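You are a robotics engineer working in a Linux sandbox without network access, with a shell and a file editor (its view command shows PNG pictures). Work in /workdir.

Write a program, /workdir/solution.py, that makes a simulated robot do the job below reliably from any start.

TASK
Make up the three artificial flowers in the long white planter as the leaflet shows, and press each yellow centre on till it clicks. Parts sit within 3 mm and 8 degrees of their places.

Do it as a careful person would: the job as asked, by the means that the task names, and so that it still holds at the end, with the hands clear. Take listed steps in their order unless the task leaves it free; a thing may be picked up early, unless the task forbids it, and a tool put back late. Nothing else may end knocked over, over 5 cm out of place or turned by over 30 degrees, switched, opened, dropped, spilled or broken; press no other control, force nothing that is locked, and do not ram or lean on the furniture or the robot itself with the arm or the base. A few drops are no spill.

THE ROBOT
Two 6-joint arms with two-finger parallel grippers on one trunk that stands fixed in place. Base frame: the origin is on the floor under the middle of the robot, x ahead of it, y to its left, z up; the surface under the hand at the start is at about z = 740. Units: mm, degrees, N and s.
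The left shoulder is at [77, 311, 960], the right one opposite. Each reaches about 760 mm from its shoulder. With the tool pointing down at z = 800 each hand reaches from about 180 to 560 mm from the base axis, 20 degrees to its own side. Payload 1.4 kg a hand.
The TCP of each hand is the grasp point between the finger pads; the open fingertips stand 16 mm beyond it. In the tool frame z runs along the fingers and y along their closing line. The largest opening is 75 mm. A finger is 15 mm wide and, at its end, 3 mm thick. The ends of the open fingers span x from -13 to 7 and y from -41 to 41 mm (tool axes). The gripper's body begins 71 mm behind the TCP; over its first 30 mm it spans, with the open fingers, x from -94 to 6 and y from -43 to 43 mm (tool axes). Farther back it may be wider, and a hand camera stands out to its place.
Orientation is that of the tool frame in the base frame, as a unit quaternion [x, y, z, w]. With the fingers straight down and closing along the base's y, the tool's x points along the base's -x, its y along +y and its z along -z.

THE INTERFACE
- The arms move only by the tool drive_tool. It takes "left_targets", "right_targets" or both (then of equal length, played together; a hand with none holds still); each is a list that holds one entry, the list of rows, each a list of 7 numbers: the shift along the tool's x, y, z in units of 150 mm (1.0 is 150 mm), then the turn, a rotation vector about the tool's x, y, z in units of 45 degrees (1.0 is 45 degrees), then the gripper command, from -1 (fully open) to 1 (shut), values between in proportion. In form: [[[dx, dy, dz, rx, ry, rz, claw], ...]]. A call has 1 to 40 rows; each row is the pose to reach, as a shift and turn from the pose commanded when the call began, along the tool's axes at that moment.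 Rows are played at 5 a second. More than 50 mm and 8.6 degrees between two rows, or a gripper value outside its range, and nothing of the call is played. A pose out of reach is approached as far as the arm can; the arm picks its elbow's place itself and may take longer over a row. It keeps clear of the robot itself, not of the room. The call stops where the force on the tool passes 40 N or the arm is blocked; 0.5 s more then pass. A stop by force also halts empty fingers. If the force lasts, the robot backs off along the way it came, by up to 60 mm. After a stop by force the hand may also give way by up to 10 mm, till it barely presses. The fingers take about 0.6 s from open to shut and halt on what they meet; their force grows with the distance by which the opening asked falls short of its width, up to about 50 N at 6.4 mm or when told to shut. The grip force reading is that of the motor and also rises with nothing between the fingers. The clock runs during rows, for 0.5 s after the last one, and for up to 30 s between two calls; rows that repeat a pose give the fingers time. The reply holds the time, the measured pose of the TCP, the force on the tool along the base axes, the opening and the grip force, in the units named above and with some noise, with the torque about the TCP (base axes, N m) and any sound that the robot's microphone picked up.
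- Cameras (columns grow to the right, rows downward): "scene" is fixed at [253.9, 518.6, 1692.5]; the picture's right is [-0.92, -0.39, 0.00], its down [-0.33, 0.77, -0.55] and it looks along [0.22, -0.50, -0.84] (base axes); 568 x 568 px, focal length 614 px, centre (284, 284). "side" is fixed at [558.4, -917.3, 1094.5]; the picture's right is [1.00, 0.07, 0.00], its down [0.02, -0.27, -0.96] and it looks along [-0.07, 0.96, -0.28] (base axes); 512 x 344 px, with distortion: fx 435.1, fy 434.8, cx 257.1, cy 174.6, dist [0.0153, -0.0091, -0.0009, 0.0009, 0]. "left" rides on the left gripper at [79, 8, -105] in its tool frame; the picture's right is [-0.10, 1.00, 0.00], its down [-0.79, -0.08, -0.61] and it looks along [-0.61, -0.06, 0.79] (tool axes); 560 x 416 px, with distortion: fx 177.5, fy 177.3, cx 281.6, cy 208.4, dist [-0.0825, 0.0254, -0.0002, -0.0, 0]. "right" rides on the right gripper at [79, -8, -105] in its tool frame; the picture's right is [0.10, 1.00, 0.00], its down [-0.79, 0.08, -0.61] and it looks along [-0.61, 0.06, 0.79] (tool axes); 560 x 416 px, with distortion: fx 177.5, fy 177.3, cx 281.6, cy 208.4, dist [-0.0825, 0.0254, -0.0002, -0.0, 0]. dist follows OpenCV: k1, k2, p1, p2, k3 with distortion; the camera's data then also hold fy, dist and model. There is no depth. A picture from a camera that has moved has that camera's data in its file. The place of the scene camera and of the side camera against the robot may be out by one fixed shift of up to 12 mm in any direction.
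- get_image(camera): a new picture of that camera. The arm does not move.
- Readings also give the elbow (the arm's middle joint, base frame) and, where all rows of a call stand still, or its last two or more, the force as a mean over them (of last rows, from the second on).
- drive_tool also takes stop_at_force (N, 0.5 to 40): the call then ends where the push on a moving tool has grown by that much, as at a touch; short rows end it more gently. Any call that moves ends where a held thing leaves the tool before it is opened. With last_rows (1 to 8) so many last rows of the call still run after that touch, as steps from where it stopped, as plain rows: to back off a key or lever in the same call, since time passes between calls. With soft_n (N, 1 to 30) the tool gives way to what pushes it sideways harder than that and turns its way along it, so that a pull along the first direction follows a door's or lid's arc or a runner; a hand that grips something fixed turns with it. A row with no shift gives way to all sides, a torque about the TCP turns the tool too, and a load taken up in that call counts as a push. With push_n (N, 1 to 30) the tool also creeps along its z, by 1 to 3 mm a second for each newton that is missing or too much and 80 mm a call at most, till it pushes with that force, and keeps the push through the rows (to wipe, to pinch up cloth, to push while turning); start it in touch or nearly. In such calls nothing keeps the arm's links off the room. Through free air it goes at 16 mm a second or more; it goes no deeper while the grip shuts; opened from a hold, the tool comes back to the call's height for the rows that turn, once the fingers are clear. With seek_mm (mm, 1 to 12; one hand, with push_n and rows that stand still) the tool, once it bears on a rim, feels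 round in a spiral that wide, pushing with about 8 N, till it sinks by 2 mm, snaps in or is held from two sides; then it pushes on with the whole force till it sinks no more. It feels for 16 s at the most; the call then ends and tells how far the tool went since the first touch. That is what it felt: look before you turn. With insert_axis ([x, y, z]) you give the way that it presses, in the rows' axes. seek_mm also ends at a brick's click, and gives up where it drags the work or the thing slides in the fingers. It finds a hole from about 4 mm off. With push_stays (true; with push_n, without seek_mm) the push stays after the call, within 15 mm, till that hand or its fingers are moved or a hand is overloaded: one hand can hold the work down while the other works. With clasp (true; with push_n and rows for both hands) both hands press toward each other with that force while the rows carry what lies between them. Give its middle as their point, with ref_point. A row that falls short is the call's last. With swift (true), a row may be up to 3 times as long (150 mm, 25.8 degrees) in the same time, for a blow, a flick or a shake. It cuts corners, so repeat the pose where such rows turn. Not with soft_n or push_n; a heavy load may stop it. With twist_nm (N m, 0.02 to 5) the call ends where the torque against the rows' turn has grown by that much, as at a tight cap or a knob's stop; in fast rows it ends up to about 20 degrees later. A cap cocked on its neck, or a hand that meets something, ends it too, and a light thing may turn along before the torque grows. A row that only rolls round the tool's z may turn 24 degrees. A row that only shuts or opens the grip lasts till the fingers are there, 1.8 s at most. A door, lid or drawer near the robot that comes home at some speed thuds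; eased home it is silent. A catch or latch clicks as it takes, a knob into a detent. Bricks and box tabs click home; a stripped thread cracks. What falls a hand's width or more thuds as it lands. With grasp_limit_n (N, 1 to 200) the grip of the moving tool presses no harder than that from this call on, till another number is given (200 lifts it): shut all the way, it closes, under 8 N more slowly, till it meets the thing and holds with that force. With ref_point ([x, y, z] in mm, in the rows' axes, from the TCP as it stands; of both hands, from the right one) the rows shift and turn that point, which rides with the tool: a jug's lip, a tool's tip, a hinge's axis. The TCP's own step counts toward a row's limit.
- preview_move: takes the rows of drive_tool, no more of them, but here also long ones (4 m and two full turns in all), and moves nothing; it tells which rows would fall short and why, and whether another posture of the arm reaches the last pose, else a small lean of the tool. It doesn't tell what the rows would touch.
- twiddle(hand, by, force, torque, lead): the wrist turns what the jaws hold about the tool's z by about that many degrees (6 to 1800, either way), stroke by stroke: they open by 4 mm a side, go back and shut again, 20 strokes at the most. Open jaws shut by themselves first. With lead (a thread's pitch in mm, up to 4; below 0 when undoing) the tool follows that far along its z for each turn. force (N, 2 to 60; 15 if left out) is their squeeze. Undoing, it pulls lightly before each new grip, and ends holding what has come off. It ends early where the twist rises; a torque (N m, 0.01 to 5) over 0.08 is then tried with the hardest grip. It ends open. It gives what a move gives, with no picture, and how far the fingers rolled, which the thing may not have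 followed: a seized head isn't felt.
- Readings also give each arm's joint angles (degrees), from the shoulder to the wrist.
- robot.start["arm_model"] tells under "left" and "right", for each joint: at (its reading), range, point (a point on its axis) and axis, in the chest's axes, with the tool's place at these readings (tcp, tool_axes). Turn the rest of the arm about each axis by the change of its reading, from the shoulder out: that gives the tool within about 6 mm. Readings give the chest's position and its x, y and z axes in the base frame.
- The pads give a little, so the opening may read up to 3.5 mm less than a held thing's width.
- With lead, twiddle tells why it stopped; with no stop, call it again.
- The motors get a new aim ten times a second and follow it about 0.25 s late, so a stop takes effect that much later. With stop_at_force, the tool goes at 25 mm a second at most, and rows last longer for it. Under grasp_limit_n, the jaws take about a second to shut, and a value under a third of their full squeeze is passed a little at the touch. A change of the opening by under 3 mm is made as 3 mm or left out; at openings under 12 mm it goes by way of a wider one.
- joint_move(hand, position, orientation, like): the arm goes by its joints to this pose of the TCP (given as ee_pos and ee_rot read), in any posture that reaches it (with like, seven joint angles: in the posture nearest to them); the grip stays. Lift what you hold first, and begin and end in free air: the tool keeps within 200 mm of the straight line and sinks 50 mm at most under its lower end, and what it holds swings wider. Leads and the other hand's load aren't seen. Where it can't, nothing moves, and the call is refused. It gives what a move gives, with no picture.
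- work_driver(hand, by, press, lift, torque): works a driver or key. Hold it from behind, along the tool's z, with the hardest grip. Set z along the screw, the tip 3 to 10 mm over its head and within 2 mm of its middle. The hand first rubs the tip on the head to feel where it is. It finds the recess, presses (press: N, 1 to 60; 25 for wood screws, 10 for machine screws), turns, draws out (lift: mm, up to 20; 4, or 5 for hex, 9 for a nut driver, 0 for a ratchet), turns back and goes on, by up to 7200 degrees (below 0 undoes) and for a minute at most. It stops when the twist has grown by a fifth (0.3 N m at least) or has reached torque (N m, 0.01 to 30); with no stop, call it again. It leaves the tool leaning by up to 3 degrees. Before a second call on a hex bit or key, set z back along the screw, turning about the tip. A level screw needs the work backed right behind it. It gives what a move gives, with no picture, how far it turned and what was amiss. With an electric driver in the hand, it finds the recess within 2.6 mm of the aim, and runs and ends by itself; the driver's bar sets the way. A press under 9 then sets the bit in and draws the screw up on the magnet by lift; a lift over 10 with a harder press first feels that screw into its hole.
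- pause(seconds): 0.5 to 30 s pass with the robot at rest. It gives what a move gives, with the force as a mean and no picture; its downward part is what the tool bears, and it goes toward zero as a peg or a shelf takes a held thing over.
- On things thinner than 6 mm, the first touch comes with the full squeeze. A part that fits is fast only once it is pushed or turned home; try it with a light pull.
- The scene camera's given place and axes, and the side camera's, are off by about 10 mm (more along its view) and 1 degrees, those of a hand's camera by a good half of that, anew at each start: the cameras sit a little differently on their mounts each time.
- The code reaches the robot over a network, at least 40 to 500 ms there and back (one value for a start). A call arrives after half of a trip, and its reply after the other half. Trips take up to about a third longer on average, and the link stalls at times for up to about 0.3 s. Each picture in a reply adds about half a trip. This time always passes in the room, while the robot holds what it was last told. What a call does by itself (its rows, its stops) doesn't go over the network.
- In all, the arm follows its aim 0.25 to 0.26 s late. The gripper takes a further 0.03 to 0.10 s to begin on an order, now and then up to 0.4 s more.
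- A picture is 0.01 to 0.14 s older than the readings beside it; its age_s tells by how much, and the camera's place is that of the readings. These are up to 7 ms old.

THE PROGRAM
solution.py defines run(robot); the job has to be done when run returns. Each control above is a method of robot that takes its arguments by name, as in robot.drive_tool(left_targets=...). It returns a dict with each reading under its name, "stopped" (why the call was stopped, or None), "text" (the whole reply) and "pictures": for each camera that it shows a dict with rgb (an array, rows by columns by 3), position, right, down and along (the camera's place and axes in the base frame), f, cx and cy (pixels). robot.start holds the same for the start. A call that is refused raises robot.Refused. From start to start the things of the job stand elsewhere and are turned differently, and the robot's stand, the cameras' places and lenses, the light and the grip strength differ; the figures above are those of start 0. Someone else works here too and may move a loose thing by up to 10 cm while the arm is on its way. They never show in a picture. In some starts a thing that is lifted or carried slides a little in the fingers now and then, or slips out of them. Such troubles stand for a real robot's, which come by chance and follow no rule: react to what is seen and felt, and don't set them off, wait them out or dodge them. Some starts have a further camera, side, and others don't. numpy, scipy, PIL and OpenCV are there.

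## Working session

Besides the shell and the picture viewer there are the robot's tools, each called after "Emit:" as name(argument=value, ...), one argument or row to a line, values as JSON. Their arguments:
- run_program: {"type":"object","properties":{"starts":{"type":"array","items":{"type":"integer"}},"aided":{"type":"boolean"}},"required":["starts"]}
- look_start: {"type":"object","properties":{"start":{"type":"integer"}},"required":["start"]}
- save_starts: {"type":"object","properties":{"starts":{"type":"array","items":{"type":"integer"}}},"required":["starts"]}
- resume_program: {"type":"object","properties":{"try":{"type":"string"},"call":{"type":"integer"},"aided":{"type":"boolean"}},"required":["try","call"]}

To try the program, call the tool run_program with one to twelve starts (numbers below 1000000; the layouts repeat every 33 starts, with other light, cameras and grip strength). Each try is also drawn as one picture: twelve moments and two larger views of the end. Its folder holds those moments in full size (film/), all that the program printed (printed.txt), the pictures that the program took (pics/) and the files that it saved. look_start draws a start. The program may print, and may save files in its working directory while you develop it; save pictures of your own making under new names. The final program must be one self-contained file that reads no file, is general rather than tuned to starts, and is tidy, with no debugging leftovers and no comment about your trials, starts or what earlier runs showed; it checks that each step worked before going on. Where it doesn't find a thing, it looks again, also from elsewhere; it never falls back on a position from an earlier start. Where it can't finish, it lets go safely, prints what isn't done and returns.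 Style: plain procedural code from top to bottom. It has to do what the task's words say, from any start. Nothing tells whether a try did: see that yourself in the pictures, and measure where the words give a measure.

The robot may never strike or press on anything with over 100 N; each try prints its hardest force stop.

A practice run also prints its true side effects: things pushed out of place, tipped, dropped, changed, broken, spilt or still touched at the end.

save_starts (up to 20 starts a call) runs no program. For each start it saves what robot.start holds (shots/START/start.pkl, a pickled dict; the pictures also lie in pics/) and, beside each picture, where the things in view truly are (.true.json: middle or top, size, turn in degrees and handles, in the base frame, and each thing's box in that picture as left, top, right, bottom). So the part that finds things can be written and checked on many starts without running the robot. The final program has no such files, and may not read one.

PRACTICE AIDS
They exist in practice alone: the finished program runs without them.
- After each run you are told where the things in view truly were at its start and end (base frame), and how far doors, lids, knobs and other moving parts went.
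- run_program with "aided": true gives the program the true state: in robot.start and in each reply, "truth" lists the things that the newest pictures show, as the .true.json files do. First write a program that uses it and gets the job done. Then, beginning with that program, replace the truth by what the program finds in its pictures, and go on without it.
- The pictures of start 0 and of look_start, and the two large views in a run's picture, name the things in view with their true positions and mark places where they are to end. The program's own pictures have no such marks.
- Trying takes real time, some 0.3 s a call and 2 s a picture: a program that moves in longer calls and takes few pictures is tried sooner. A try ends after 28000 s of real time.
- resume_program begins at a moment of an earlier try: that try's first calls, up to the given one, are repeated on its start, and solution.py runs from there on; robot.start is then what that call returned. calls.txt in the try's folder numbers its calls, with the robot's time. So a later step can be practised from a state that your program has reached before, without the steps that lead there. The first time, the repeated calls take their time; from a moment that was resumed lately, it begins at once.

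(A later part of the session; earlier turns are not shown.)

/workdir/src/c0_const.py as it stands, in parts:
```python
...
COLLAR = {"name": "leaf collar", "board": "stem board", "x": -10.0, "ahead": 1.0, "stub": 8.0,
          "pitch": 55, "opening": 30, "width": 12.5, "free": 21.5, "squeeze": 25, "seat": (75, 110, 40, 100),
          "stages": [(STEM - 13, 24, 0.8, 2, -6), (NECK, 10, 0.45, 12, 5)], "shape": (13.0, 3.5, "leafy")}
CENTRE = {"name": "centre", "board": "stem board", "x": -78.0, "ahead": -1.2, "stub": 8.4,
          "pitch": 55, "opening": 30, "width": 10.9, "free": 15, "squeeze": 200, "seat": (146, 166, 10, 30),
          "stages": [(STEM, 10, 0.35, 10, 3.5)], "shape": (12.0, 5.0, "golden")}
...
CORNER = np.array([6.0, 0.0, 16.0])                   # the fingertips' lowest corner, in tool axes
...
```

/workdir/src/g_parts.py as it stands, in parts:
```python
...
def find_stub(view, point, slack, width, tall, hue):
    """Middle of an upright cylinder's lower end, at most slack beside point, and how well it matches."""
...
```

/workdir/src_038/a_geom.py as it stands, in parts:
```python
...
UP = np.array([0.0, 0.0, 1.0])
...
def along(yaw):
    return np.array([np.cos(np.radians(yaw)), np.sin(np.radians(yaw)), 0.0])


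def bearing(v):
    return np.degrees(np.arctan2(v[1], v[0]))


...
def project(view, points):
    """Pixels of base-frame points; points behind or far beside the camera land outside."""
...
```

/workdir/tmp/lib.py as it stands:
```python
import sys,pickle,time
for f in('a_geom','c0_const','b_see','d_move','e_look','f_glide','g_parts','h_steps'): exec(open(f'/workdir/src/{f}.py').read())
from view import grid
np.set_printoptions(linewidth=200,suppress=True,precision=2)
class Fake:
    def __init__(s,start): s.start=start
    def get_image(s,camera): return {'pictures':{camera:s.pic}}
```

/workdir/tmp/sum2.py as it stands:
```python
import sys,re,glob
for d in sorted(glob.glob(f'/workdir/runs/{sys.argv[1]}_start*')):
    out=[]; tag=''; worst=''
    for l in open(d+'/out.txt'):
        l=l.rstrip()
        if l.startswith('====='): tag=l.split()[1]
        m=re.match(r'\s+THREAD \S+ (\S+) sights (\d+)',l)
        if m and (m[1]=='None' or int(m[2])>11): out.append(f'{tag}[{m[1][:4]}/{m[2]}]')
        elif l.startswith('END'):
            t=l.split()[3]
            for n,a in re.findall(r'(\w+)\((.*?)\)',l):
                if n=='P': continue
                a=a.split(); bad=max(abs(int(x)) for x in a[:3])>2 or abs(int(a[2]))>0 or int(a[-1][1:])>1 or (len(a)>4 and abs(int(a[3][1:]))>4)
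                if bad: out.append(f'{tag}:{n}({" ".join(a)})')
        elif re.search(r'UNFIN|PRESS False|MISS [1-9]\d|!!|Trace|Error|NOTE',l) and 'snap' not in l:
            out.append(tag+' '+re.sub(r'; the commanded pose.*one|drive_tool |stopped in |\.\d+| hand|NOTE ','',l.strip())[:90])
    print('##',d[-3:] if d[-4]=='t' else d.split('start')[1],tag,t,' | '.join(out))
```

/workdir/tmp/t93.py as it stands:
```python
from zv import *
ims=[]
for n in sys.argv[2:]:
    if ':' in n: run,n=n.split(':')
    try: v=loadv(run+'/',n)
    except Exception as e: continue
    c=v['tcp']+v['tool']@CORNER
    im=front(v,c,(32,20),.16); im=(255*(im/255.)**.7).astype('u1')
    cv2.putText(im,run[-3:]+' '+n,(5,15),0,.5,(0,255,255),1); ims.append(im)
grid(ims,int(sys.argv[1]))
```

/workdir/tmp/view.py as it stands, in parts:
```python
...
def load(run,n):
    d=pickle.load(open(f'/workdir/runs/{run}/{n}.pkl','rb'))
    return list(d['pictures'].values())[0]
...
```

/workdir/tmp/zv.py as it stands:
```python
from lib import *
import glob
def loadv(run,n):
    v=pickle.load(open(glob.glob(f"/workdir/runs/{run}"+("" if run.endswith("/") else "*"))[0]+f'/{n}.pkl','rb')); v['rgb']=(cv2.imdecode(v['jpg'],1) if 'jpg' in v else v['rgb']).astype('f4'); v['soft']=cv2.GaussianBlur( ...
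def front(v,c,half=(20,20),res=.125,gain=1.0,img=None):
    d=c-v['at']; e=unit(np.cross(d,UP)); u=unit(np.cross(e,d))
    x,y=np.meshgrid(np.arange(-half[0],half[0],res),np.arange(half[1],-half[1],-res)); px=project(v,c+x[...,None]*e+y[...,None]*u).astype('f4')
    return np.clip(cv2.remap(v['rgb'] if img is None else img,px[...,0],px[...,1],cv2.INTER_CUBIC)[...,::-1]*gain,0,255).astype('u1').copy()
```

Emit:
run_program(
  starts=[168,169,170,171,172,173,174,175,176,177,178,179],
  aided=true,
)

```text
start 168: the program ran to its end; ended at 1046 s after 742 calls; force stops 0; side effects: none; picture: runs/041_start168/film.png
truly, at the start (base frame, mm): flower planter middle [547.0, -34.0, 770.0], turned -83.0 degrees; flower stem middle [619.0, 346.0, 819.0], turned 97.0 degrees; leaf collar middle [550.0, 337.0, 772.0], turned 7.0 degrees; large petal ring middle [572.0, -317.0, 756.0], turned 89.0 degrees; small petal ring middle [486.0, -387.0, 757.0], turned 89.0 degrees; flower stem middle [627.0, 276.0, 819.0], turned 97.0 degrees; leaf collar middle [558.0, 268.0, 772.0], turned 7.0 degrees; large petal ring middle [571.0, -387.0, 756.0], turned 89.0 degrees; small petal ring middle [488.0, -247.0, 757.0], turned 89.0 degrees; flower stem middle [636.0, 207.0, 819.0], turned 97.0 degrees; leaf collar middle [566.0, 198.0, 772.0], turned 7.0 degrees; large petal ring middle [573.0, -247.0, 756.0], turned 89.0 degrees; small petal ring middle [487.0, -317.0, 757.0], turned 89.0 degrees; flower centre middle [482.0, 330.0, 770.0], turned 97.0 degrees; flower centre middle [490.0, 260.0, 770.0], turned 97.0 degrees; flower centre middle [499.0, 191.0, 770.0], turned 97.0 degrees
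truly, at the end (base frame, mm): flower planter middle [547.0, -34.0, 770.0], turned -83.0 degrees; flower stem middle [539.0, 35.0, 829.0], turned 61.0 degrees; leaf collar middle [539.0, 35.0, 839.0], turned 8.0 degrees; large petal ring middle [538.0, 36.0, 887.0], turned 123.0 degrees; small petal ring middle [555.0, -103.0, 897.0], turned 157.0 degrees; flower stem middle [547.0, -34.0, 849.0], turned 66.0 degrees; leaf collar middle [548.0, -33.0, 859.0], turned -48.0 degrees; large petal ring middle [547.0, -33.0, 907.0], turned 123.0 degrees; small petal ring middle [547.0, -33.0, 917.0], turned 98.0 degrees; flower stem middle [555.0, -103.0, 829.0], turned 66.0 degrees; leaf collar middle [555.0, -103.0, 839.0], turned 7.0 degrees; large petal ring middle [555.0, -103.0, 887.0], turned 122.0 degrees; small petal ring middle [539.0, 36.0, 897.0], turned 156.0 degrees; flower centre middle [539.0, 35.0, 906.0], turned 60.0 degrees; flower centre middle [547.0, -34.0, 926.0], turned 57.0 degrees; flower centre middle [555.0, -103.0, 906.0], turned 51.0 degrees

start 169: the program ran to its end; ended at 315 s after 257 calls; force stops 0; side effects: none; picture: runs/041_start169/film.png
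truly, at the start (base frame, mm): flower planter middle [531.0, -31.0, 770.0], turned -93.0 degrees; flower stem middle [611.0, 378.0, 819.0], turned 94.0 degrees; leaf collar middle [541.0, 373.0, 772.0], turned 4.0 degrees; large petal ring middle [585.0, -309.0, 756.0], turned 90.0 degrees; small petal ring middle [500.0, -380.0, 757.0], turned 90.0 degrees; flower stem middle [616.0, 308.0, 819.0], turned 94.0 degrees; leaf collar middle [546.0, 303.0, 772.0], turned 4.0 degrees; large petal ring middle [585.0, -379.0, 756.0], turned 90.0 degrees; small petal ring middle [500.0, -240.0, 757.0], turned 90.0 degrees; flower stem middle [621.0, 238.0, 819.0], turned 94.0 degrees; leaf collar middle [551.0, 233.0, 772.0], turned 4.0 degrees; large petal ring middle [585.0, -239.0, 756.0], turned 90.0 degrees; small petal ring middle [500.0, -310.0, 757.0], turned 90.0 degrees; flower centre middle [473.0, 368.0, 770.0], turned 94.0 degrees; flower centre middle [478.0, 299.0, 770.0], turned 94.0 degrees; flower centre middle [483.0, 229.0, 770.0], turned 94.0 degrees
truly, at the end (base frame, mm): flower planter middle [531.0, -31.0, 770.0], turned -93.0 degrees; flower stem middle [534.0, 39.0, 829.0], turned 54.0 degrees; leaf collar middle [541.0, 373.0, 772.0], turned 4.0 degrees; large petal ring middle [585.0, -309.0, 756.0], turned 90.0 degrees; small petal ring middle [500.0, -380.0, 757.0], turned 90.0 degrees; flower stem middle [530.0, -31.0, 849.0], turned 57.0 degrees; leaf collar middle [543.0, 254.0, 772.0], turned -10.0 degrees; large petal ring middle [585.0, -379.0, 756.0], turned 90.0 degrees; small petal ring middle [500.0, -240.0, 757.0], turned 90.0 degrees; flower stem middle [527.0, -101.0, 829.0], turned 58.0 degrees; leaf collar middle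 [527.0, -101.0, 839.0], turned -2.0 degrees; large petal ring middle [585.0, -239.0, 756.0], turned 90.0 degrees; small petal ring middle [500.0, -310.0, 757.0], turned 90.0 degrees; flower centre middle [473.0, 368.0, 770.0], turned 94.0 degrees; flower centre middle [478.0, 298.0, 770.0], turned 94.0 degrees; flower centre middle [483.0, 229.0, 770.0], turned 94.0 degrees

start 170: the program ran to its end; ended at 939 s after 773 calls; force stops 0; side effects: none; picture: runs/041_start170/film.png
truly, at the start (base frame, mm): flower planter middle [537.0, -59.0, 770.0], turned -81.0 degrees; flower stem middle [624.0, 357.0, 819.0], turned 97.0 degrees; leaf collar middle [555.0, 348.0, 772.0], turned 7.0 degrees; large petal ring middle [585.0, -309.0, 756.0], turned 90.0 degrees; small petal ring middle [500.0, -380.0, 757.0], turned 90.0 degrees; flower stem middle [633.0, 288.0, 819.0], turned 97.0 degrees; leaf collar middle [564.0, 278.0, 772.0], turned 7.0 degrees; large petal ring middle [585.0, -379.0, 756.0], turned 90.0 degrees; small petal ring middle [500.0, -240.0, 757.0], turned 90.0 degrees; flower stem middle [642.0, 218.0, 819.0], turned 97.0 degrees; leaf collar middle [573.0, 209.0, 772.0], turned 7.0 degrees; large petal ring middle [585.0, -239.0, 756.0], turned 90.0 degrees; small petal ring middle [500.0, -310.0, 757.0], turned 90.0 degrees; flower centre middle [487.0, 339.0, 770.0], turned 97.0 degrees; flower centre middle [496.0, 270.0, 770.0], turned 97.0 degrees; flower centre middle [505.0, 200.0, 770.0], turned 97.0 degrees
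truly, at the end (base frame, mm): flower planter middle [537.0, -59.0, 770.0], turned -81.0 degrees; flower stem middle [526.0, 10.0, 829.0], turned 63.0 degrees; leaf collar middle [526.0, 11.0, 839.0], turned 11.0 degrees; large petal ring middle [525.0, 11.0, 887.0], turned 125.0 degrees; small petal ring middle [547.0, -127.0, 897.0], turned 159.0 degrees; flower stem middle [537.0, -59.0, 849.0], turned 62.0 degrees; leaf collar middle [537.0, -59.0, 859.0], turned -46.0 degrees; large petal ring middle [536.0, -58.0, 907.0], turned 125.0 degrees; small petal ring middle [537.0, -58.0, 917.0], turned 99.0 degrees; flower stem middle [548.0, -128.0, 829.0], turned 67.0 degrees; leaf collar middle [548.0, -127.0, 839.0], turned 9.0 degrees; large petal ring middle [547.0, -127.0, 887.0], turned 124.0 degrees; small petal ring middle [526.0, 10.0, 897.0], turned 159.0 degrees; flower centre middle [526.0, 10.0, 906.0], turned 58.0 degrees; flower centre middle [537.0, -59.0, 926.0], turned 55.0 degrees; flower centre middle [548.0, -128.0, 906.0], turned 50.0 degrees

start 171: the program ran to its end; ended at 935 s after 712 calls; force stops 0; side effects: none; picture: runs/041_start171/film.png
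truly, at the start (base frame, mm): flower planter middle [545.0, -33.0, 770.0], turned -88.0 degrees; flower stem middle [617.0, 395.0, 819.0], turned 94.0 degrees; leaf collar middle [547.0, 390.0, 772.0], turned 4.0 degrees; large petal ring middle [585.0, -309.0, 756.0], turned 90.0 degrees; small petal ring middle [500.0, -380.0, 757.0], turned 90.0 degrees; flower stem middle [622.0, 326.0, 819.0], turned 94.0 degrees; leaf collar middle [552.0, 321.0, 772.0], turned 4.0 degrees; large petal ring middle [585.0, -379.0, 756.0], turned 90.0 degrees; small petal ring middle [500.0, -240.0, 757.0], turned 90.0 degrees; flower stem middle [627.0, 256.0, 819.0], turned 94.0 degrees; leaf collar middle [557.0, 251.0, 772.0], turned 4.0 degrees; large petal ring middle [585.0, -239.0, 756.0], turned 90.0 degrees; small petal ring middle [500.0, -310.0, 757.0], turned 90.0 degrees; flower centre middle [479.0, 386.0, 770.0], turned 94.0 degrees; flower centre middle [484.0, 316.0, 770.0], turned 94.0 degrees; flower centre middle [489.0, 246.0, 770.0], turned 94.0 degrees
truly, at the end (base frame, mm): flower planter middle [547.0, -35.0, 770.0], turned -89.0 degrees; flower stem middle [545.0, 35.0, 829.0], turned 55.0 degrees; leaf collar middle [545.0, 36.0, 839.0], turned 2.0 degrees; large petal ring middle [544.0, 36.0, 887.0], turned 117.0 degrees; small petal ring middle [547.0, -105.0, 897.0], turned 151.0 degrees; flower stem middle [546.0, -35.0, 849.0], turned 58.0 degrees; leaf collar middle [546.0, -35.0, 859.0], turned -53.0 degrees; large petal ring middle [546.0, -34.0, 907.0], turned 116.0 degrees; small petal ring middle [546.0, -35.0, 917.0], turned 91.0 degrees; flower stem middle [548.0, -105.0, 829.0], turned 62.0 degrees; leaf collar middle [548.0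, -105.0, 839.0], turned 1.0 degrees; large petal ring middle [547.0, -104.0, 887.0], turned 118.0 degrees; small petal ring middle [545.0, 35.0, 897.0], turned 150.0 degrees; flower centre middle [545.0, 35.0, 906.0], turned 61.0 degrees; flower centre middle [546.0, -35.0, 926.0], turned 57.0 degrees; flower centre middle [548.0, -105.0, 906.0], turned 51.0 degrees

start 172: the program ran to its end; ended at 349 s after 263 calls; force stops 0; side effects: none; picture: runs/041_start172/film.png
truly, at the start (base frame, mm): flower planter middle [515.0, -70.0, 770.0], turned -90.0 degrees; flower stem middle [637.0, 356.0, 819.0], turned 100.0 degrees; leaf collar middle [568.0, 344.0, 772.0], turned 10.0 degrees; large petal ring middle [576.0, -323.0, 756.0], turned 92.0 degrees; small petal ring middle [494.0, -397.0, 757.0], turned 92.0 degrees; flower stem middle [649.0, 288.0, 819.0], turned 100.0 degrees; leaf collar middle [580.0, 275.0, 772.0], turned 10.0 degrees; large petal ring middle [579.0, -393.0, 756.0], turned 92.0 degrees; small petal ring middle [489.0, -257.0, 757.0], turned 92.0 degrees; flower stem middle [661.0, 219.0, 819.0], turned 100.0 degrees; leaf collar middle [592.0, 206.0, 772.0], turned 10.0 degrees; large petal ring middle [574.0, -253.0, 756.0], turned 92.0 degrees; small petal ring middle [491.0, -327.0, 757.0], turned 92.0 degrees; flower centre middle [501.0, 333.0, 770.0], turned 100.0 degrees; flower centre middle [513.0, 264.0, 770.0], turned 100.0 degrees; flower centre middle [525.0, 195.0, 770.0], turned 100.0 degrees
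truly, at the end (base frame, mm): flower planter middle [515.0, -70.0, 770.0], turned -90.0 degrees; flower stem middle [515.0, 0.0, 829.0], turned 63.0 degrees; large petal ring middle [576.0, -323.0, 756.0], turned 92.0 degrees; small petal ring middle [494.0, -397.0, 757.0], turned 92.0 degrees; flower stem middle [515.0, -70.0, 849.0], turned 63.0 degrees; leaf collar middle [515.0, -70.0, 859.0], turned -55.0 degrees; large petal ring middle [579.0, -393.0, 756.0], turned 92.0 degrees; small petal ring middle [489.0, -257.0, 757.0], turned 92.0 degrees; flower stem middle [515.0, -140.0, 829.0], turned 60.0 degrees; leaf collar middle [515.0, -140.0, 839.0], turned 1.0 degrees; large petal ring middle [574.0, -253.0, 756.0], turned 92.0 degrees; small petal ring middle [491.0, -327.0, 757.0], turned 92.0 degrees; flower centre middle [500.0, 333.0, 770.0], turned 100.0 degrees; flower centre middle [512.0, 265.0, 770.0], turned 99.0 degrees; flower centre middle [524.0, 195.0, 770.0], turned 100.0 degrees; petal board middle [536.0, -325.0, 748.0], turned -88.0 degrees

start 173: the program ran to its end; ended at 988 s after 778 calls; force stops 0; side effects: none; picture: runs/041_start173/film.png
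truly, at the start (base frame, mm): flower planter middle [554.0, -67.0, 770.0], turned -87.0 degrees; flower stem middle [662.0, 363.0, 819.0], turned 69.0 degrees; leaf collar middle [597.0, 388.0, 772.0], turned -21.0 degrees; large petal ring middle [560.0, -324.0, 756.0], turned 94.0 degrees; small petal ring middle [480.0, -401.0, 757.0], turned 94.0 degrees; flower stem middle [637.0, 297.0, 819.0], turned 69.0 degrees; leaf collar middle [572.0, 323.0, 772.0], turned -21.0 degrees; large petal ring middle [565.0, -394.0, 756.0], turned 94.0 degrees; small petal ring middle [470.0, -261.0, 757.0], turned 94.0 degrees; flower stem middle [612.0, 232.0, 819.0], turned 69.0 degrees; leaf collar middle [546.0, 257.0, 772.0], turned -21.0 degrees; large petal ring middle [554.0, -254.0, 756.0], turned 94.0 degrees; small petal ring middle [475.0, -331.0, 757.0], turned 94.0 degrees; flower centre middle [534.0, 413.0, 770.0], turned 69.0 degrees; flower centre middle [508.0, 347.0, 770.0], turned 69.0 degrees; flower centre middle [483.0, 282.0, 770.0], turned 69.0 degrees
truly, at the end (base frame, mm): flower planter middle [554.0, -67.0, 770.0], turned -87.0 degrees; flower stem middle [551.0, 3.0, 829.0], turned 33.0 degrees; leaf collar middle [550.0, 3.0, 839.0], turned 2.0 degrees; large petal ring middle [550.0, 4.0, 887.0], turned 119.0 degrees; small petal ring middle [557.0, -137.0, 897.0], turned 152.0 degrees; flower stem middle [554.0, -66.0, 849.0], turned 33.0 degrees; leaf collar middle [554.0, -67.0, 859.0], turned -52.0 degrees; large petal ring middle [553.0, -66.0, 907.0], turned 170.0 degrees; small petal ring middle [553.0, -66.0, 917.0], turned 93.0 degrees; flower stem middle [557.0, -137.0, 829.0], turned 33.0 degrees; leaf collar middle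 [557.0, -137.0, 839.0], turned 3.0 degrees; large petal ring middle [556.0, -136.0, 887.0], turned 119.0 degrees; small petal ring middle [550.0, 3.0, 897.0], turned 152.0 degrees; flower centre middle [551.0, 3.0, 906.0], turned 57.0 degrees; flower centre middle [554.0, -66.0, 926.0], turned 53.0 degrees; flower centre middle [557.0, -137.0, 906.0], turned 47.0 degrees

start 174: the program ran to its end; ended at 854 s after 685 calls; force stops 0; side effects: none; picture: runs/041_start174/film.png
truly, at the start (base frame, mm): flower planter middle [520.0, -57.0, 770.0], turned -92.0 degrees; flower stem middle [623.0, 348.0, 819.0], turned 79.0 degrees; leaf collar middle [554.0, 361.0, 772.0], turned -11.0 degrees; large petal ring middle [576.0, -317.0, 756.0], turned 93.0 degrees; small petal ring middle [494.0, -391.0, 757.0], turned 93.0 degrees; flower stem middle [610.0, 279.0, 819.0], turned 79.0 degrees; leaf collar middle [541.0, 292.0, 772.0], turned -11.0 degrees; large petal ring middle [579.0, -387.0, 756.0], turned 93.0 degrees; small petal ring middle [488.0, -251.0, 757.0], turned 93.0 degrees; flower stem middle [597.0, 211.0, 819.0], turned 79.0 degrees; leaf collar middle [528.0, 223.0, 772.0], turned -11.0 degrees; large petal ring middle [573.0, -247.0, 756.0], turned 93.0 degrees; small petal ring middle [491.0, -321.0, 757.0], turned 93.0 degrees; flower centre middle [488.0, 374.0, 770.0], turned 79.0 degrees; flower centre middle [475.0, 305.0, 770.0], turned 79.0 degrees; flower centre middle [461.0, 236.0, 770.0], turned 79.0 degrees
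truly, at the end (base frame, mm): flower planter middle [520.0, -57.0, 770.0], turned -92.0 degrees; flower stem middle [522.0, 12.0, 829.0], turned 44.0 degrees; leaf collar middle [521.0, 12.0, 839.0], turned -2.0 degrees; large petal ring middle [521.0, 13.0, 887.0], turned 114.0 degrees; small petal ring middle [517.0, -127.0, 897.0], turned 147.0 degrees; flower stem middle [519.0, -57.0, 849.0], turned 44.0 degrees; leaf collar middle [519.0, -56.0, 859.0], turned -57.0 degrees; large petal ring middle [519.0, -56.0, 907.0], turned 114.0 degrees; small petal ring middle [519.0, -57.0, 917.0], turned 88.0 degrees; flower stem middle [517.0, -127.0, 829.0], turned 50.0 degrees; leaf collar middle [517.0, -127.0, 839.0], turned 0.0 degrees; large petal ring middle [517.0, -126.0, 887.0], turned 114.0 degrees; small petal ring middle [521.0, 12.0, 897.0], turned 147.0 degrees; flower centre middle [522.0, 12.0, 906.0], turned 59.0 degrees; flower centre middle [519.0, -57.0, 926.0], turned 54.0 degrees; flower centre middle [517.0, -127.0, 906.0], turned 48.0 degrees

start 175: the program ran to its end; ended at 1059 s after 703 calls; force stops 0; side effects: none; picture: runs/041_start175/film.png
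truly, at the start (base frame, mm): flower planter middle [531.0, -56.0, 770.0], turned -97.0 degrees; flower stem middle [619.0, 396.0, 819.0], turned 91.0 degrees; leaf collar middle [549.0, 394.0, 772.0], turned 1.0 degrees; large petal ring middle [572.0, -322.0, 756.0], turned 93.0 degrees; small petal ring middle [491.0, -397.0, 757.0], turned 93.0 degrees; flower stem middle [621.0, 326.0, 819.0], turned 91.0 degrees; leaf collar middle [551.0, 324.0, 772.0], turned 1.0 degrees; large petal ring middle [576.0, -392.0, 756.0], turned 93.0 degrees; small petal ring middle [483.0, -258.0, 757.0], turned 93.0 degrees; flower stem middle [623.0, 256.0, 819.0], turned 91.0 degrees; leaf collar middle [553.0, 254.0, 772.0], turned 1.0 degrees; large petal ring middle [568.0, -252.0, 756.0], turned 93.0 degrees; small petal ring middle [487.0, -327.0, 757.0], turned 93.0 degrees; flower centre middle [481.0, 393.0, 770.0], turned 91.0 degrees; flower centre middle [483.0, 323.0, 770.0], turned 91.0 degrees; flower centre middle [485.0, 253.0, 770.0], turned 91.0 degrees
truly, at the end (base frame, mm): flower planter middle [531.0, -56.0, 770.0], turned -97.0 degrees; flower stem middle [540.0, 14.0, 829.0], turned 50.0 degrees; leaf collar middle [540.0, 14.0, 839.0], turned -7.0 degrees; large petal ring middle [539.0, 14.0, 887.0], turned 108.0 degrees; small petal ring middle [522.0, -125.0, 897.0], turned 142.0 degrees; flower stem middle [531.0, -56.0, 849.0], turned 52.0 degrees; leaf collar middle [531.0, -56.0, 859.0], turned -62.0 degrees; large petal ring middle [531.0, -54.0, 907.0], turned 109.0 degrees; small petal ring middle [531.0, -55.0, 917.0], turned 84.0 degrees; flower stem middle [523.0, -126.0, 829.0], turned 54.0 degrees; leaf collar middle [522.0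, -125.0, 839.0], turned -6.0 degrees; large petal ring middle [522.0, -125.0, 887.0], turned 108.0 degrees; small petal ring middle [540.0, 13.0, 897.0], turned 141.0 degrees; flower centre middle [540.0, 14.0, 906.0], turned 59.0 degrees; flower centre middle [531.0, -56.0, 926.0], turned 54.0 degrees; flower centre middle [522.0, -126.0, 906.0], turned 49.0 degrees

start 176: the program ran to its end; ended at 904 s after 761 calls; force stops 0; side effects: none; picture: runs/041_start176/film.png
truly, at the start (base frame, mm): flower planter middle [554.0, -65.0, 770.0], turned -83.0 degrees; flower stem middle [616.0, 400.0, 819.0], turned 93.0 degrees; leaf collar middle [546.0, 396.0, 772.0], turned 3.0 degrees; large petal ring middle [581.0, -315.0, 756.0], turned 92.0 degrees; small petal ring middle [498.0, -388.0, 757.0], turned 92.0 degrees; flower stem middle [620.0, 330.0, 819.0], turned 93.0 degrees; leaf collar middle [550.0, 326.0, 772.0], turned 3.0 degrees; large petal ring middle [583.0, -385.0, 756.0], turned 92.0 degrees; small petal ring middle [494.0, -248.0, 757.0], turned 92.0 degrees; flower stem middle [624.0, 260.0, 819.0], turned 93.0 degrees; leaf collar middle [554.0, 256.0, 772.0], turned 3.0 degrees; large petal ring middle [579.0, -245.0, 756.0], turned 92.0 degrees; small petal ring middle [496.0, -318.0, 757.0], turned 92.0 degrees; flower centre middle [478.0, 392.0, 770.0], turned 93.0 degrees; flower centre middle [482.0, 322.0, 770.0], turned 93.0 degrees; flower centre middle [486.0, 252.0, 770.0], turned 93.0 degrees
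truly, at the end (base frame, mm): flower planter middle [554.0, -65.0, 770.0], turned -83.0 degrees; flower stem middle [546.0, 5.0, 829.0], turned 52.0 degrees; leaf collar middle [545.0, 5.0, 839.0], turned 7.0 degrees; large petal ring middle [545.0, 5.0, 887.0], turned 122.0 degrees; small petal ring middle [562.0, -134.0, 897.0], turned 157.0 degrees; flower stem middle [554.0, -64.0, 849.0], turned 54.0 degrees; leaf collar middle [555.0, -64.0, 859.0], turned -48.0 degrees; large petal ring middle [553.0, -64.0, 907.0], turned 122.0 degrees; small petal ring middle [554.0, -64.0, 917.0], turned 97.0 degrees; flower stem middle [563.0, -134.0, 829.0], turned 60.0 degrees; leaf collar middle [563.0, -134.0, 839.0], turned 9.0 degrees; large petal ring middle [562.0, -133.0, 887.0], turned 122.0 degrees; small petal ring middle [545.0, 5.0, 897.0], turned 154.0 degrees; flower centre middle [546.0, 5.0, 906.0], turned 58.0 degrees; flower centre middle [554.0, -64.0, 926.0], turned 55.0 degrees; flower centre middle [563.0, -134.0, 906.0], turned 49.0 degrees

start 177: the program ran to its end; ended at 930 s after 752 calls; force stops 0; side effects: none; picture: runs/041_start177/film.png
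truly, at the start (base frame, mm): flower planter middle [536.0, -60.0, 770.0], turned -84.0 degrees; flower stem middle [622.0, 322.0, 819.0], turned 68.0 degrees; leaf collar middle [557.0, 349.0, 772.0], turned -22.0 degrees; large petal ring middle [585.0, -309.0, 756.0], turned 90.0 degrees; small petal ring middle [500.0, -380.0, 757.0], turned 90.0 degrees; flower stem middle [596.0, 257.0, 819.0], turned 68.0 degrees; leaf collar middle [531.0, 284.0, 772.0], turned -22.0 degrees; large petal ring middle [585.0, -379.0, 756.0], turned 90.0 degrees; small petal ring middle [500.0, -240.0, 757.0], turned 90.0 degrees; flower stem middle [569.0, 193.0, 819.0], turned 68.0 degrees; leaf collar middle [504.0, 219.0, 772.0], turned -22.0 degrees; large petal ring middle [585.0, -239.0, 756.0], turned 90.0 degrees; small petal ring middle [500.0, -310.0, 757.0], turned 90.0 degrees; flower centre middle [494.0, 375.0, 770.0], turned 68.0 degrees; flower centre middle [468.0, 310.0, 770.0], turned 68.0 degrees; flower centre middle [441.0, 245.0, 770.0], turned 68.0 degrees
truly, at the end (base frame, mm): flower planter middle [536.0, -60.0, 770.0], turned -84.0 degrees; flower stem middle [528.0, 10.0, 829.0], turned 37.0 degrees; leaf collar middle [528.0, 10.0, 839.0], turned 6.0 degrees; large petal ring middle [527.0, 10.0, 887.0], turned 122.0 degrees; small petal ring middle [542.0, -129.0, 897.0], turned 155.0 degrees; flower stem middle [536.0, -59.0, 849.0], turned 36.0 degrees; leaf collar middle [535.0, -59.0, 859.0], turned -49.0 degrees; large petal ring middle [535.0, -59.0, 907.0], turned 122.0 degrees; small petal ring middle [535.0, -59.0, 917.0], turned 96.0 degrees; flower stem middle [543.0, -129.0, 829.0], turned 37.0 degrees; leaf collar middle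 [543.0, -129.0, 839.0], turned 6.0 degrees; large petal ring middle [542.0, -128.0, 887.0], turned 122.0 degrees; small petal ring middle [528.0, 9.0, 897.0], turned 154.0 degrees; flower centre middle [528.0, 10.0, 906.0], turned 58.0 degrees; flower centre middle [536.0, -59.0, 926.0], turned 54.0 degrees; flower centre middle [543.0, -129.0, 906.0], turned 49.0 degrees

start 178: the program ran to its end; ended at 963 s after 745 calls; force stops 0; side effects: none; picture: runs/041_start178/film.png
truly, at the start (base frame, mm): flower planter middle [521.0, -64.0, 770.0], turned -89.0 degrees; flower stem middle [619.0, 340.0, 819.0], turned 94.0 degrees; leaf collar middle [550.0, 334.0, 772.0], turned 4.0 degrees; large petal ring middle [585.0, -309.0, 756.0], turned 90.0 degrees; small petal ring middle [500.0, -380.0, 757.0], turned 90.0 degrees; flower stem middle [625.0, 270.0, 819.0], turned 94.0 degrees; leaf collar middle [555.0, 265.0, 772.0], turned 4.0 degrees; large petal ring middle [585.0, -379.0, 756.0], turned 90.0 degrees; small petal ring middle [500.0, -240.0, 757.0], turned 90.0 degrees; flower stem middle [630.0, 200.0, 819.0], turned 94.0 degrees; leaf collar middle [560.0, 195.0, 772.0], turned 4.0 degrees; large petal ring middle [585.0, -239.0, 756.0], turned 90.0 degrees; small petal ring middle [500.0, -310.0, 757.0], turned 90.0 degrees; flower centre middle [482.0, 329.0, 770.0], turned 94.0 degrees; flower centre middle [487.0, 260.0, 770.0], turned 94.0 degrees; flower centre middle [493.0, 190.0, 770.0], turned 94.0 degrees
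truly, at the end (base frame, mm): flower planter middle [521.0, -64.0, 770.0], turned -89.0 degrees; flower stem middle [519.0, 6.0, 829.0], turned 59.0 degrees; leaf collar middle [519.0, 6.0, 839.0], turned 3.0 degrees; large petal ring middle [518.0, 6.0, 887.0], turned 117.0 degrees; small petal ring middle [522.0, -135.0, 897.0], turned 150.0 degrees; flower stem middle [521.0, -64.0, 849.0], turned 60.0 degrees; leaf collar middle [521.0, -64.0, 859.0], turned -54.0 degrees; large petal ring middle [520.0, -63.0, 907.0], turned 116.0 degrees; small petal ring middle [520.0, -64.0, 917.0], turned 91.0 degrees; flower stem middle [522.0, -135.0, 829.0], turned 65.0 degrees; leaf collar middle [522.0, -134.0, 839.0], turned 2.0 degrees; large petal ring middle [522.0, -134.0, 887.0], turned 118.0 degrees; small petal ring middle [519.0, 5.0, 897.0], turned 150.0 degrees; flower centre middle [519.0, 6.0, 906.0], turned 56.0 degrees; flower centre middle [521.0, -64.0, 926.0], turned 52.0 degrees; flower centre middle [522.0, -135.0, 906.0], turned 47.0 degrees

start 179: the program ran to its end; ended at 1101 s after 711 calls; force stops 0; side effects: none; picture: runs/041_start179/film.png
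truly, at the start (base frame, mm): flower planter middle [544.0, -54.0, 770.0], turned -91.0 degrees; flower stem middle [661.0, 371.0, 819.0], turned 80.0 degrees; leaf collar middle [592.0, 383.0, 772.0], turned -10.0 degrees; large petal ring middle [557.0, -324.0, 756.0], turned 111.0 degrees; small petal ring middle [503.0, -421.0, 757.0], turned 111.0 degrees; flower stem middle [649.0, 302.0, 819.0], turned 80.0 degrees; leaf collar middle [580.0, 314.0, 772.0], turned -10.0 degrees; large petal ring middle [582.0, -389.0, 756.0], turned 111.0 degrees; small petal ring middle [453.0, -290.0, 757.0], turned 111.0 degrees; flower stem middle [636.0, 233.0, 819.0], turned 80.0 degrees; leaf collar middle [567.0, 245.0, 772.0], turned -10.0 degrees; large petal ring middle [532.0, -259.0, 756.0], turned 111.0 degrees; small petal ring middle [478.0, -355.0, 757.0], turned 111.0 degrees; flower centre middle [525.0, 395.0, 770.0], turned 80.0 degrees; flower centre middle [513.0, 326.0, 770.0], turned 80.0 degrees; flower centre middle [501.0, 258.0, 770.0], turned 80.0 degrees
truly, at the end (base frame, mm): flower planter middle [544.0, -54.0, 770.0], turned -91.0 degrees; flower stem middle [544.0, 16.0, 829.0], turned 44.0 degrees; leaf collar middle [544.0, 16.0, 839.0], turned -1.0 degrees; large petal ring middle [543.0, 16.0, 887.0], turned 166.0 degrees; small petal ring middle [543.0, -124.0, 897.0], turned 149.0 degrees; flower stem middle [543.0, -54.0, 849.0], turned 44.0 degrees; leaf collar middle [543.0, -54.0, 859.0], turned -56.0 degrees; large petal ring middle [542.0, -54.0, 907.0], turned 166.0 degrees; small petal ring middle [543.0, -54.0, 917.0], turned 148.0 degrees; flower stem middle [543.0, -124.0, 829.0], turned 45.0 degrees; leaf collar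 middle [543.0, -124.0, 839.0], turned 0.0 degrees; large petal ring middle [542.0, -124.0, 887.0], turned 167.0 degrees; small petal ring middle [544.0, 15.0, 897.0], turned 149.0 degrees; flower centre middle [544.0, 16.0, 906.0], turned 59.0 degrees; flower centre middle [543.0, -54.0, 926.0], turned 54.0 degrees; flower centre middle [543.0, -124.0, 906.0], turned 48.0 degrees
```

```bash
cd /workdir; python tmp/sum2.py 041 | cut -c1-400; awk '/^===== C1/,0' runs/041_start169/out.txt | sed 's/ stem(.*//' | cut -c1-170 | head -30; awk '/^===== C2/,0' runs/041_start172/out.txt | sed 's/ stem(.*//' | cut -c1-170 | head -30
```

```text
## 168 Y1 1038.6 
## 169 C1 236.9 s0 shift s0 left planter 23 | C1 !! 225 row 6 (left): the held thing left the tool | C1 grasp failed C1 | C1 peg not seen C1 0 | C1 straddle failed C1 | C1 peg not seen C1 0 | C1 straddle failed C1 | C1 peg not seen C1 0 | C1 straddle failed C1 | C1 UNFINISHED C1 a leaf collar can't be taken from its peg
## 170 Y1 933.4 
## 171 Y1 928.6 
## 172 C2 302.2 C2 !! 256 row 12 (left): the held thing left the tool thud | C2 UNFINISHED C2 a leaf collar has slipped out of the fingers
## 173 Y1 981.5 s0 shift s0 left planter 27 | s0[None/4]
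## 174 Y1 849.0 s0 shift s0 right planter 27
## 175 Y1 1052.3 
## 176 Y1 898.5 
## 177 Y1 924.0 
## 178 Y1 957.2 s0 shift s0 left planter 20
## 179 Y1 1093.4 
===== C1 call 205 t 236.9
CHECKPOINT C1 call 205 t 236.9
  locate right planter True 0.88 [555.8 -26.5 -91.4] [ 0.1  0.   0.  -0.   0.2 -0.1]
  locate left stem board True 0.86 [535.5 315.6   4.8] [ 0.   0.1  0.1  0.  -0.3  0.2]
  locate left stem board True 0.86 [536.8 316.8   4.9] [ 0.1  0.1  0.1  0.  -0.2  0.2]
  LEVEL 0 [-1.4  0.4 -1. ] [-0. -0.  1.] rest 0.3 match 2.9
  LEVEL 1 [-0.6 -0.4 -1.3] [0.  0.2 1.5] rest 0.5 match 2.9
  LEVEL 2 [ 0.5 -0.7  0.5] [0.  0.  0.8] rest 0.0 match 2.8
  claw 0 11.8 (546 303 772 y4 t0)
  !! 225 drive_tool stopped in row 6 (left hand): the held thing left the tool; the commanded pose is now the measured one None
  lift 25.0 [ 2.2 -0.6 27. ] w 0.0 (541 373 772 y4 t0)
  NOTE grasp failed C1
  locate left stem board True 0.87 [535.9 315.2   5. ] [-0.1  0.2  0.1 -0.  -0.1  0.2]
  locate left stem board True 0.86 [537.2 316.8   5. ] [ 0.1  0.   0.1  0.1 -0.1  0.1]
  NOTE peg not seen C1 0.11258559
  NOTE straddle failed C1
  lift 45.0 [ 2.4 -0.3 46.8] w 30.0 (541 373 772 y4 t0)
  locate left stem board True 0.87 [536.1 315.1   5. ] [-0.1  0.1  0.1 -0.  -0.1  0.2]
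  locate left stem board True 0.86 [537.1 316.8   5. ] [ 0.1  0.   0.1  0.  -0.1  0.1]
  NOTE peg not seen C1 0.10703138
  NOTE straddle failed C1
  lift 45.0 [ 2.6 -1.  46.9] w 30.0 (541 373 772 y4 t0)
  locate left stem board True 0.88 [535.9 316.7   5. ] [ 0.   0.2  0.1 -0.  -0.1  0.1]
  locate left stem board True 0.86 [536.7 317.1   5. ] [ 0.  -0.   0.   0.1 -0.1  0.1]
  NOTE peg not seen C1 0.12805665
  NOTE straddle failed C1
  lift 45.0 [ 2.2 -0.2 47.1] w 30.0 (541 373 772 y4 t0)
UNFINISHED C1 a leaf collar can't be taken from its peg
CHECKPOINT end call 257 t 314.6
===== C2 call 234 t 302.2
CHECKPOINT C2 call 234 t 302.2
  locate right planter True 0.80 [525.5 -60.3 -88.4] [ 0.   0.1  0.1 -0.1  0.3 -0.3]
  locate left stem board True 0.70 [591.9 278.5   9. ] [-0.1  0.   0.   0.1 -0.4  0.6]
  locate left stem board True 0.59 [592.9 280.6   8.5] [ 0.   0.   0.1  0.  -0.2  0.3]
  LEVEL 0 [-0.6  1.  -0.9] [-0.1 -1.7  0.2] rest 0.2 match 4.3
  LEVEL 1 [0.2 0.9 0.1] [-0.1 -1.6  0. ] rest 0.0 match 4.6
  claw 0 11.6 (567 344 772 y10 t0)
  lift 25.0 [ 0.4  0.1 24.8] w 11.6 (568 345 796 y9 t0)
  leaf (np.int64(2), np.float32(0.8753321), np.float32(0.0))
  !! 256 drive_tool stopped in row 12 (left hand): the held thing left the tool; the commanded pose is now the measured one thud
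  locate left planter True 0.90 [523.9 -72.8 -90.6] [ 0.1 -0.1 -0.2 -0.1  0.2 -0.1]
UNFINISHED C2 a leaf collar has slipped out of the fingers
CHECKPOINT end call 263 t 348.9
```

```bash
cd /workdir/tmp; cat > u8.py <<'E'
from zv import *
import os,re
from multiprocessing import Pool
def one(d):
    out=[]; r=d.split('/')[-1]+'/'
    for T,part in (('C',COLLAR),('Y',CENTRE)):
        for k in range(3):
            names=[f'{T}{k}_p']+sorted([os.path.basename(f)[:-4] for f in glob.glob(d+f'/{T}{k}_a[0-9]*.pkl')],key=lambda n:int(n[4:]))
            if not os.path.exists(d+f'/{names[0]}.pkl') or len(names)<2: continue
            res=[]
            for n in (names[0],names[1],names[-1]):
                v=loadv(r,n); c=v['tcp']+v['tool']@CORNER; h=bearing(v['tool'][:,2])
                b,m=find_stub(v,c-8*UP-part['ahead']*along(h),1.6,*part['shape'])
                res.append(project(v,b)[1])
            out.append((T+str(k),res[1]-res[0],res[2]-res[0]))
    return r,out
if __name__=='__main__':
  ds=[d for d in sorted(glob.glob('/workdir/runs/0[3-9][0-9]_start*')) if int(d.split('/')[-1][:3])>=38]
  for r,out in Pool(4).map(one,ds):
    print(r,' '.join('%s(%.1f %.1f)'%o for o in out if max(abs(o[1]),abs(o[2]))>1.2))
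E
nproc; python u8.py | awk 'NF>1'
```

```text
2
038_start136/ C2(-1.3 -1.0)
038_start150/ C2(-3.9 -3.5)
039_start158/ C0(-5.0 -4.9)
040_start136/ C2(-1.7 -1.3)
040_start165/ C2(-5.6 -5.2)
040_start167/ C0(-3.3 -2.9)
040_start168/ Y0(1.1 1.2)
041_start169/ C0(-4.4 -4.0)
041_start172/ C0(-2.8 -2.8)
041_start174/ C1(-5.2 -5.2)
```

```bash
cd /workdir/tmp; python t93.py 4 038_start150:C2_p C2_a1 039_start158:C0_p C0_a1 040_start165:C2_p C2_a1 040_start167:C0_p C0_a1 041_start169:C0_p C0_a1 041_start172:C0_p C0_a1 041_start174:C1_p C1_a1 041_start169:C1_v 041_start172:C2_p
```

```text
(no output)
```

View /workdir/tmp/v.png

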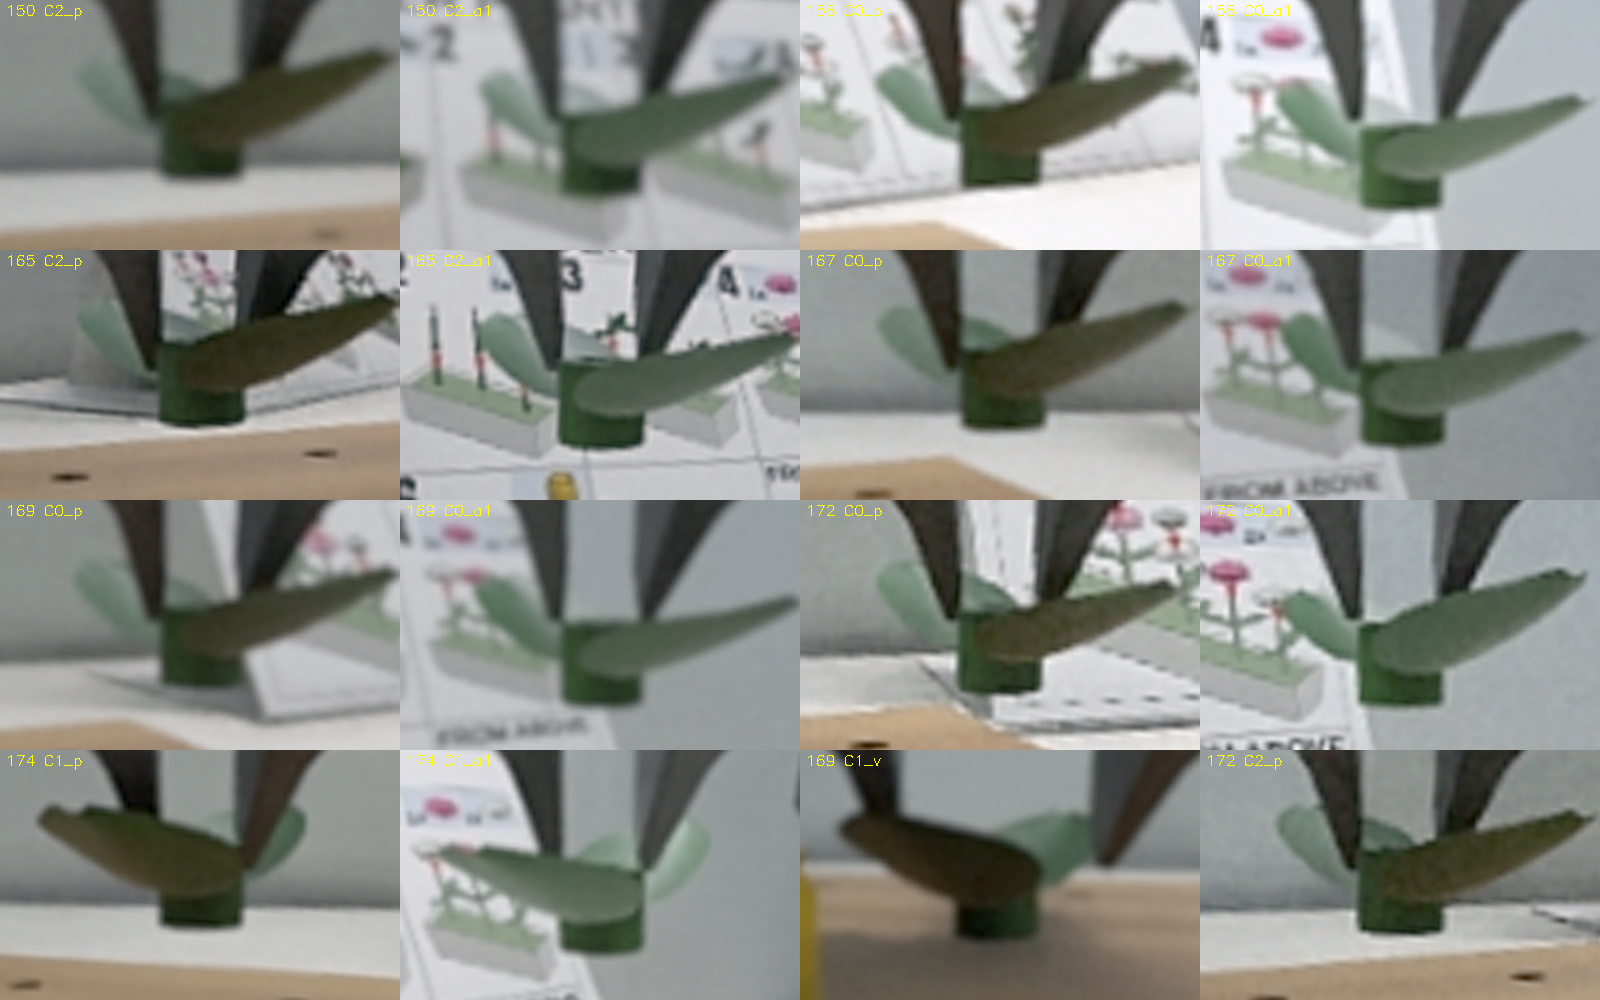

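```bash
cd /workdir/tmp; cat > u9.py <<'E'
from zv import *
import os,re
def tz(d,n,name):
    v=pickle.load(open(d+f'/{n}.pkl','rb')); c=v['tcp']+v['tool']@CORNER
    T=[t for t in v['truth'] if name in t['name']]; t=min(T,key=lambda t:np.linalg.norm(np.array(t['centre'])-c))
    return t['centre'][2]-c[2],t['tilt']
ds=[d for d in sorted(glob.glob('/workdir/runs/0[3-9][0-9]_start*')) if int(d.split('/')[-1][:3])>=38]
for d in ds:
    out=[]
    for T,name in (('s','stem'),('C','collar'),('L','large'),('S','small'),('Y','centre')):
        row=[]
        for k in ((0,1,2) if T in 'sC' else (0,2,1)):
            if not os.path.exists(d+f'/{T}{k}_a1.pkl'): continue
            b=tz(d,f'{T}{k}_a1',name); a=tz(d,f'{T}{k}_p',name) if T!='s' else (-15,0)
            row.append('%2.0f'%(b[0]-a[0]))
        out.append(T+' '+' '.join(row))
    print(d[-12:].replace('start',''),' | '.join(out).replace('-0',' 0'))
E
python u9.py
```

```text
038_136 s -6 -3 -6 | C -4 -4 -4 | L -5 -6 -6 | S -6 -7 -5 | Y 
038_146 s -6 -5 -4 | C -6 -5 -4 | L -3 -3 -4 | S -5 -4 -4 | Y -5 -4
038_150 s -8 -6 -6 | C -9 -7 -6 | L -3 -3 -4 | S -3 -5 -3 | Y -6 -4 -7
038_153 s -6 -5 -2 | C -7 -6 -6 | L -4 -5 -5 | S -4 -5 -6 | Y -6
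038_154 s -6 -3 -4 | C -7 -7 -4 | L -4 -4 -6 | S -5 -7 -7 | Y -8 -4 -6
038_155 s -7 | C  | L  | S  | Y 
038_157 s -4 -1 -4 | C -6 -8 -4 | L -4 -5 -6 | S -4 -5 -5 | Y 
038_158 s -9 -3 -4 | C -7 -7 -3 | L -3 -5 -4 | S -5 -5 -6 | Y -7
038_160 s -9 -8 -5 | C -7 -6 -3 | L -5 -4 -5 | S -5 -5 | Y 
038_161 s -8 -5 -4 | C -5 -4 -4 | L -5 -5 -7 | S -6 -7 -7 | Y -6 -3 -5
039_136 s -8 -7 -4 | C -4 -4 -3 | L -5 -5 -5 | S -7 -8 -8 | Y -5 -1 -5
039_146 s -6 -5 -4 | C -5 -6 -3 | L -3 -3 -3 | S -3 -5 -4 | Y -6 -4 -6
039_153 s -7 -4 -1 | C -7 -6 -4 | L -4 -4 -5 | S -4 -5 -4 | Y -7 -4
039_155 s -7 -6 -4 | C -5 -5 -3 | L -4 -5 -5 | S -4 -6 -5 | Y -4 -1 -4
039_157 s -6 -1 -3 | C -7 -8 -5 | L -5 -4 -6 | S -4 -6 -6 | Y -8 -4 -8
039_158 s -8 -2 -4 | C -10 -7 -2 | L -4 -4 -6 | S -4 -5 -4 | Y -8 -3 -6
039_160 s -9 -7 -3 | C -7 -6 -2 | L  | S  | Y 
039_162 s -6 -1 -3 | C -5 -6 -4 | L -4 -3 -3 | S -3 -4 -4 | Y -5 -2 -2
039_163 s -3 -1 -2 | C -6 -7 -4 | L -5 -4 -6 | S -6 -7 -7 | Y -3 -3 -3
039_164 s -8 -5 -2 | C -7 -5 -3 | L -4 -4 -5 | S -5 -4 -4 | Y -7 -3 -7
040_136 s -8 -6 -5 | C -5 -5 -3 | L -4 -6 -6 | S -6 -7 -8 | Y -4 -2 -3
040_146 s -7 -7 -4 | C -5 -5 -4 | L -4 -3 -4 | S -3 -6 -4 | Y -6 -3 -6
040_153 s -6 -6 -2 | C -8 -6 -3 | L -4 -4 -3 | S -5 -5 -4 | Y -7 -4 -7
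040_160 s -9 -5 -4 | C -6 -6 -2 | L -5 -4 -2 | S -4 -5 -3 | Y -6 -5 -6
040_165 s -8 -6 -5 | C -7 -7 -6 | L -4 -4 -4 | S -5 -5 -6 | Y -9 -5 -7
040_166 s -7 -5 -1 | C -7 -5 -3 | L -5 -2 -5 | S -5 -5 -5 | Y -7 -4 -6
040_167 s -10 -2 -5 | C -7 -5 | L  | S  | Y 
040_168 s -8 -2 -4 | C -7 -7 -3 | L -5 -5 -4 | S -4 -6 -3 | Y -8 -4 -8
041_168 s -8 -1 -4 | C -8 -7 -4 | L -6 -5 -5 | S -5 -6 -4 | Y -9 -5 -9
041_169 s -9 -8 -5 | C -7 | L  | S  | Y 
041_170 s -6 -5 -3 | C -8 -8 -5 | L -4 -4 -5 | S -5 -5 -5 | Y -9 -5 -9
041_171 s -8 -4 -2 | C -6 -6 -4 | L -4 -4 -6 | S -5 -6 -6 | Y -7 -3 -7
041_172 s -8 -3 -5 | C -8 -5 | L  | S  | Y 
041_173 s -8 -8 -4 | C -5 -7 -3 | L -4 -3 -4 | S -4 -5 -4 | Y -8 -4 -8
041_174 s -6 -5 -3 | C -8 -12 -5 | L -5 -5 -4 | S -5 -5 -4 | Y -10 -5 -9
041_175 s -6 -2 -5 | C -7 -5 -4 | L -5 -4 -6 | S -5 -6 -3 | Y -6 -3 -6
041_176 s -7 -7 -3 | C -7 -8 -4 | L -5 -5 -6 | S -5 -6 -5 | Y -9 -5 -9
041_177 s -8 -1 -5 | C -7 -7 -3 | L -6 -5 -6 | S -4 -5 -3 | Y -8 -5 -8
041_178 s -8 -7 -2 | C -6 -6 -4 | L -5 -4 -5 | S -4 -5 -5 | Y -8 -4 -6
041_179 s -7 -2 -3 | C -4 -6 -3 | L -4 -4 -4 | S -3 -5 -5 | Y -6 -3 -4
```

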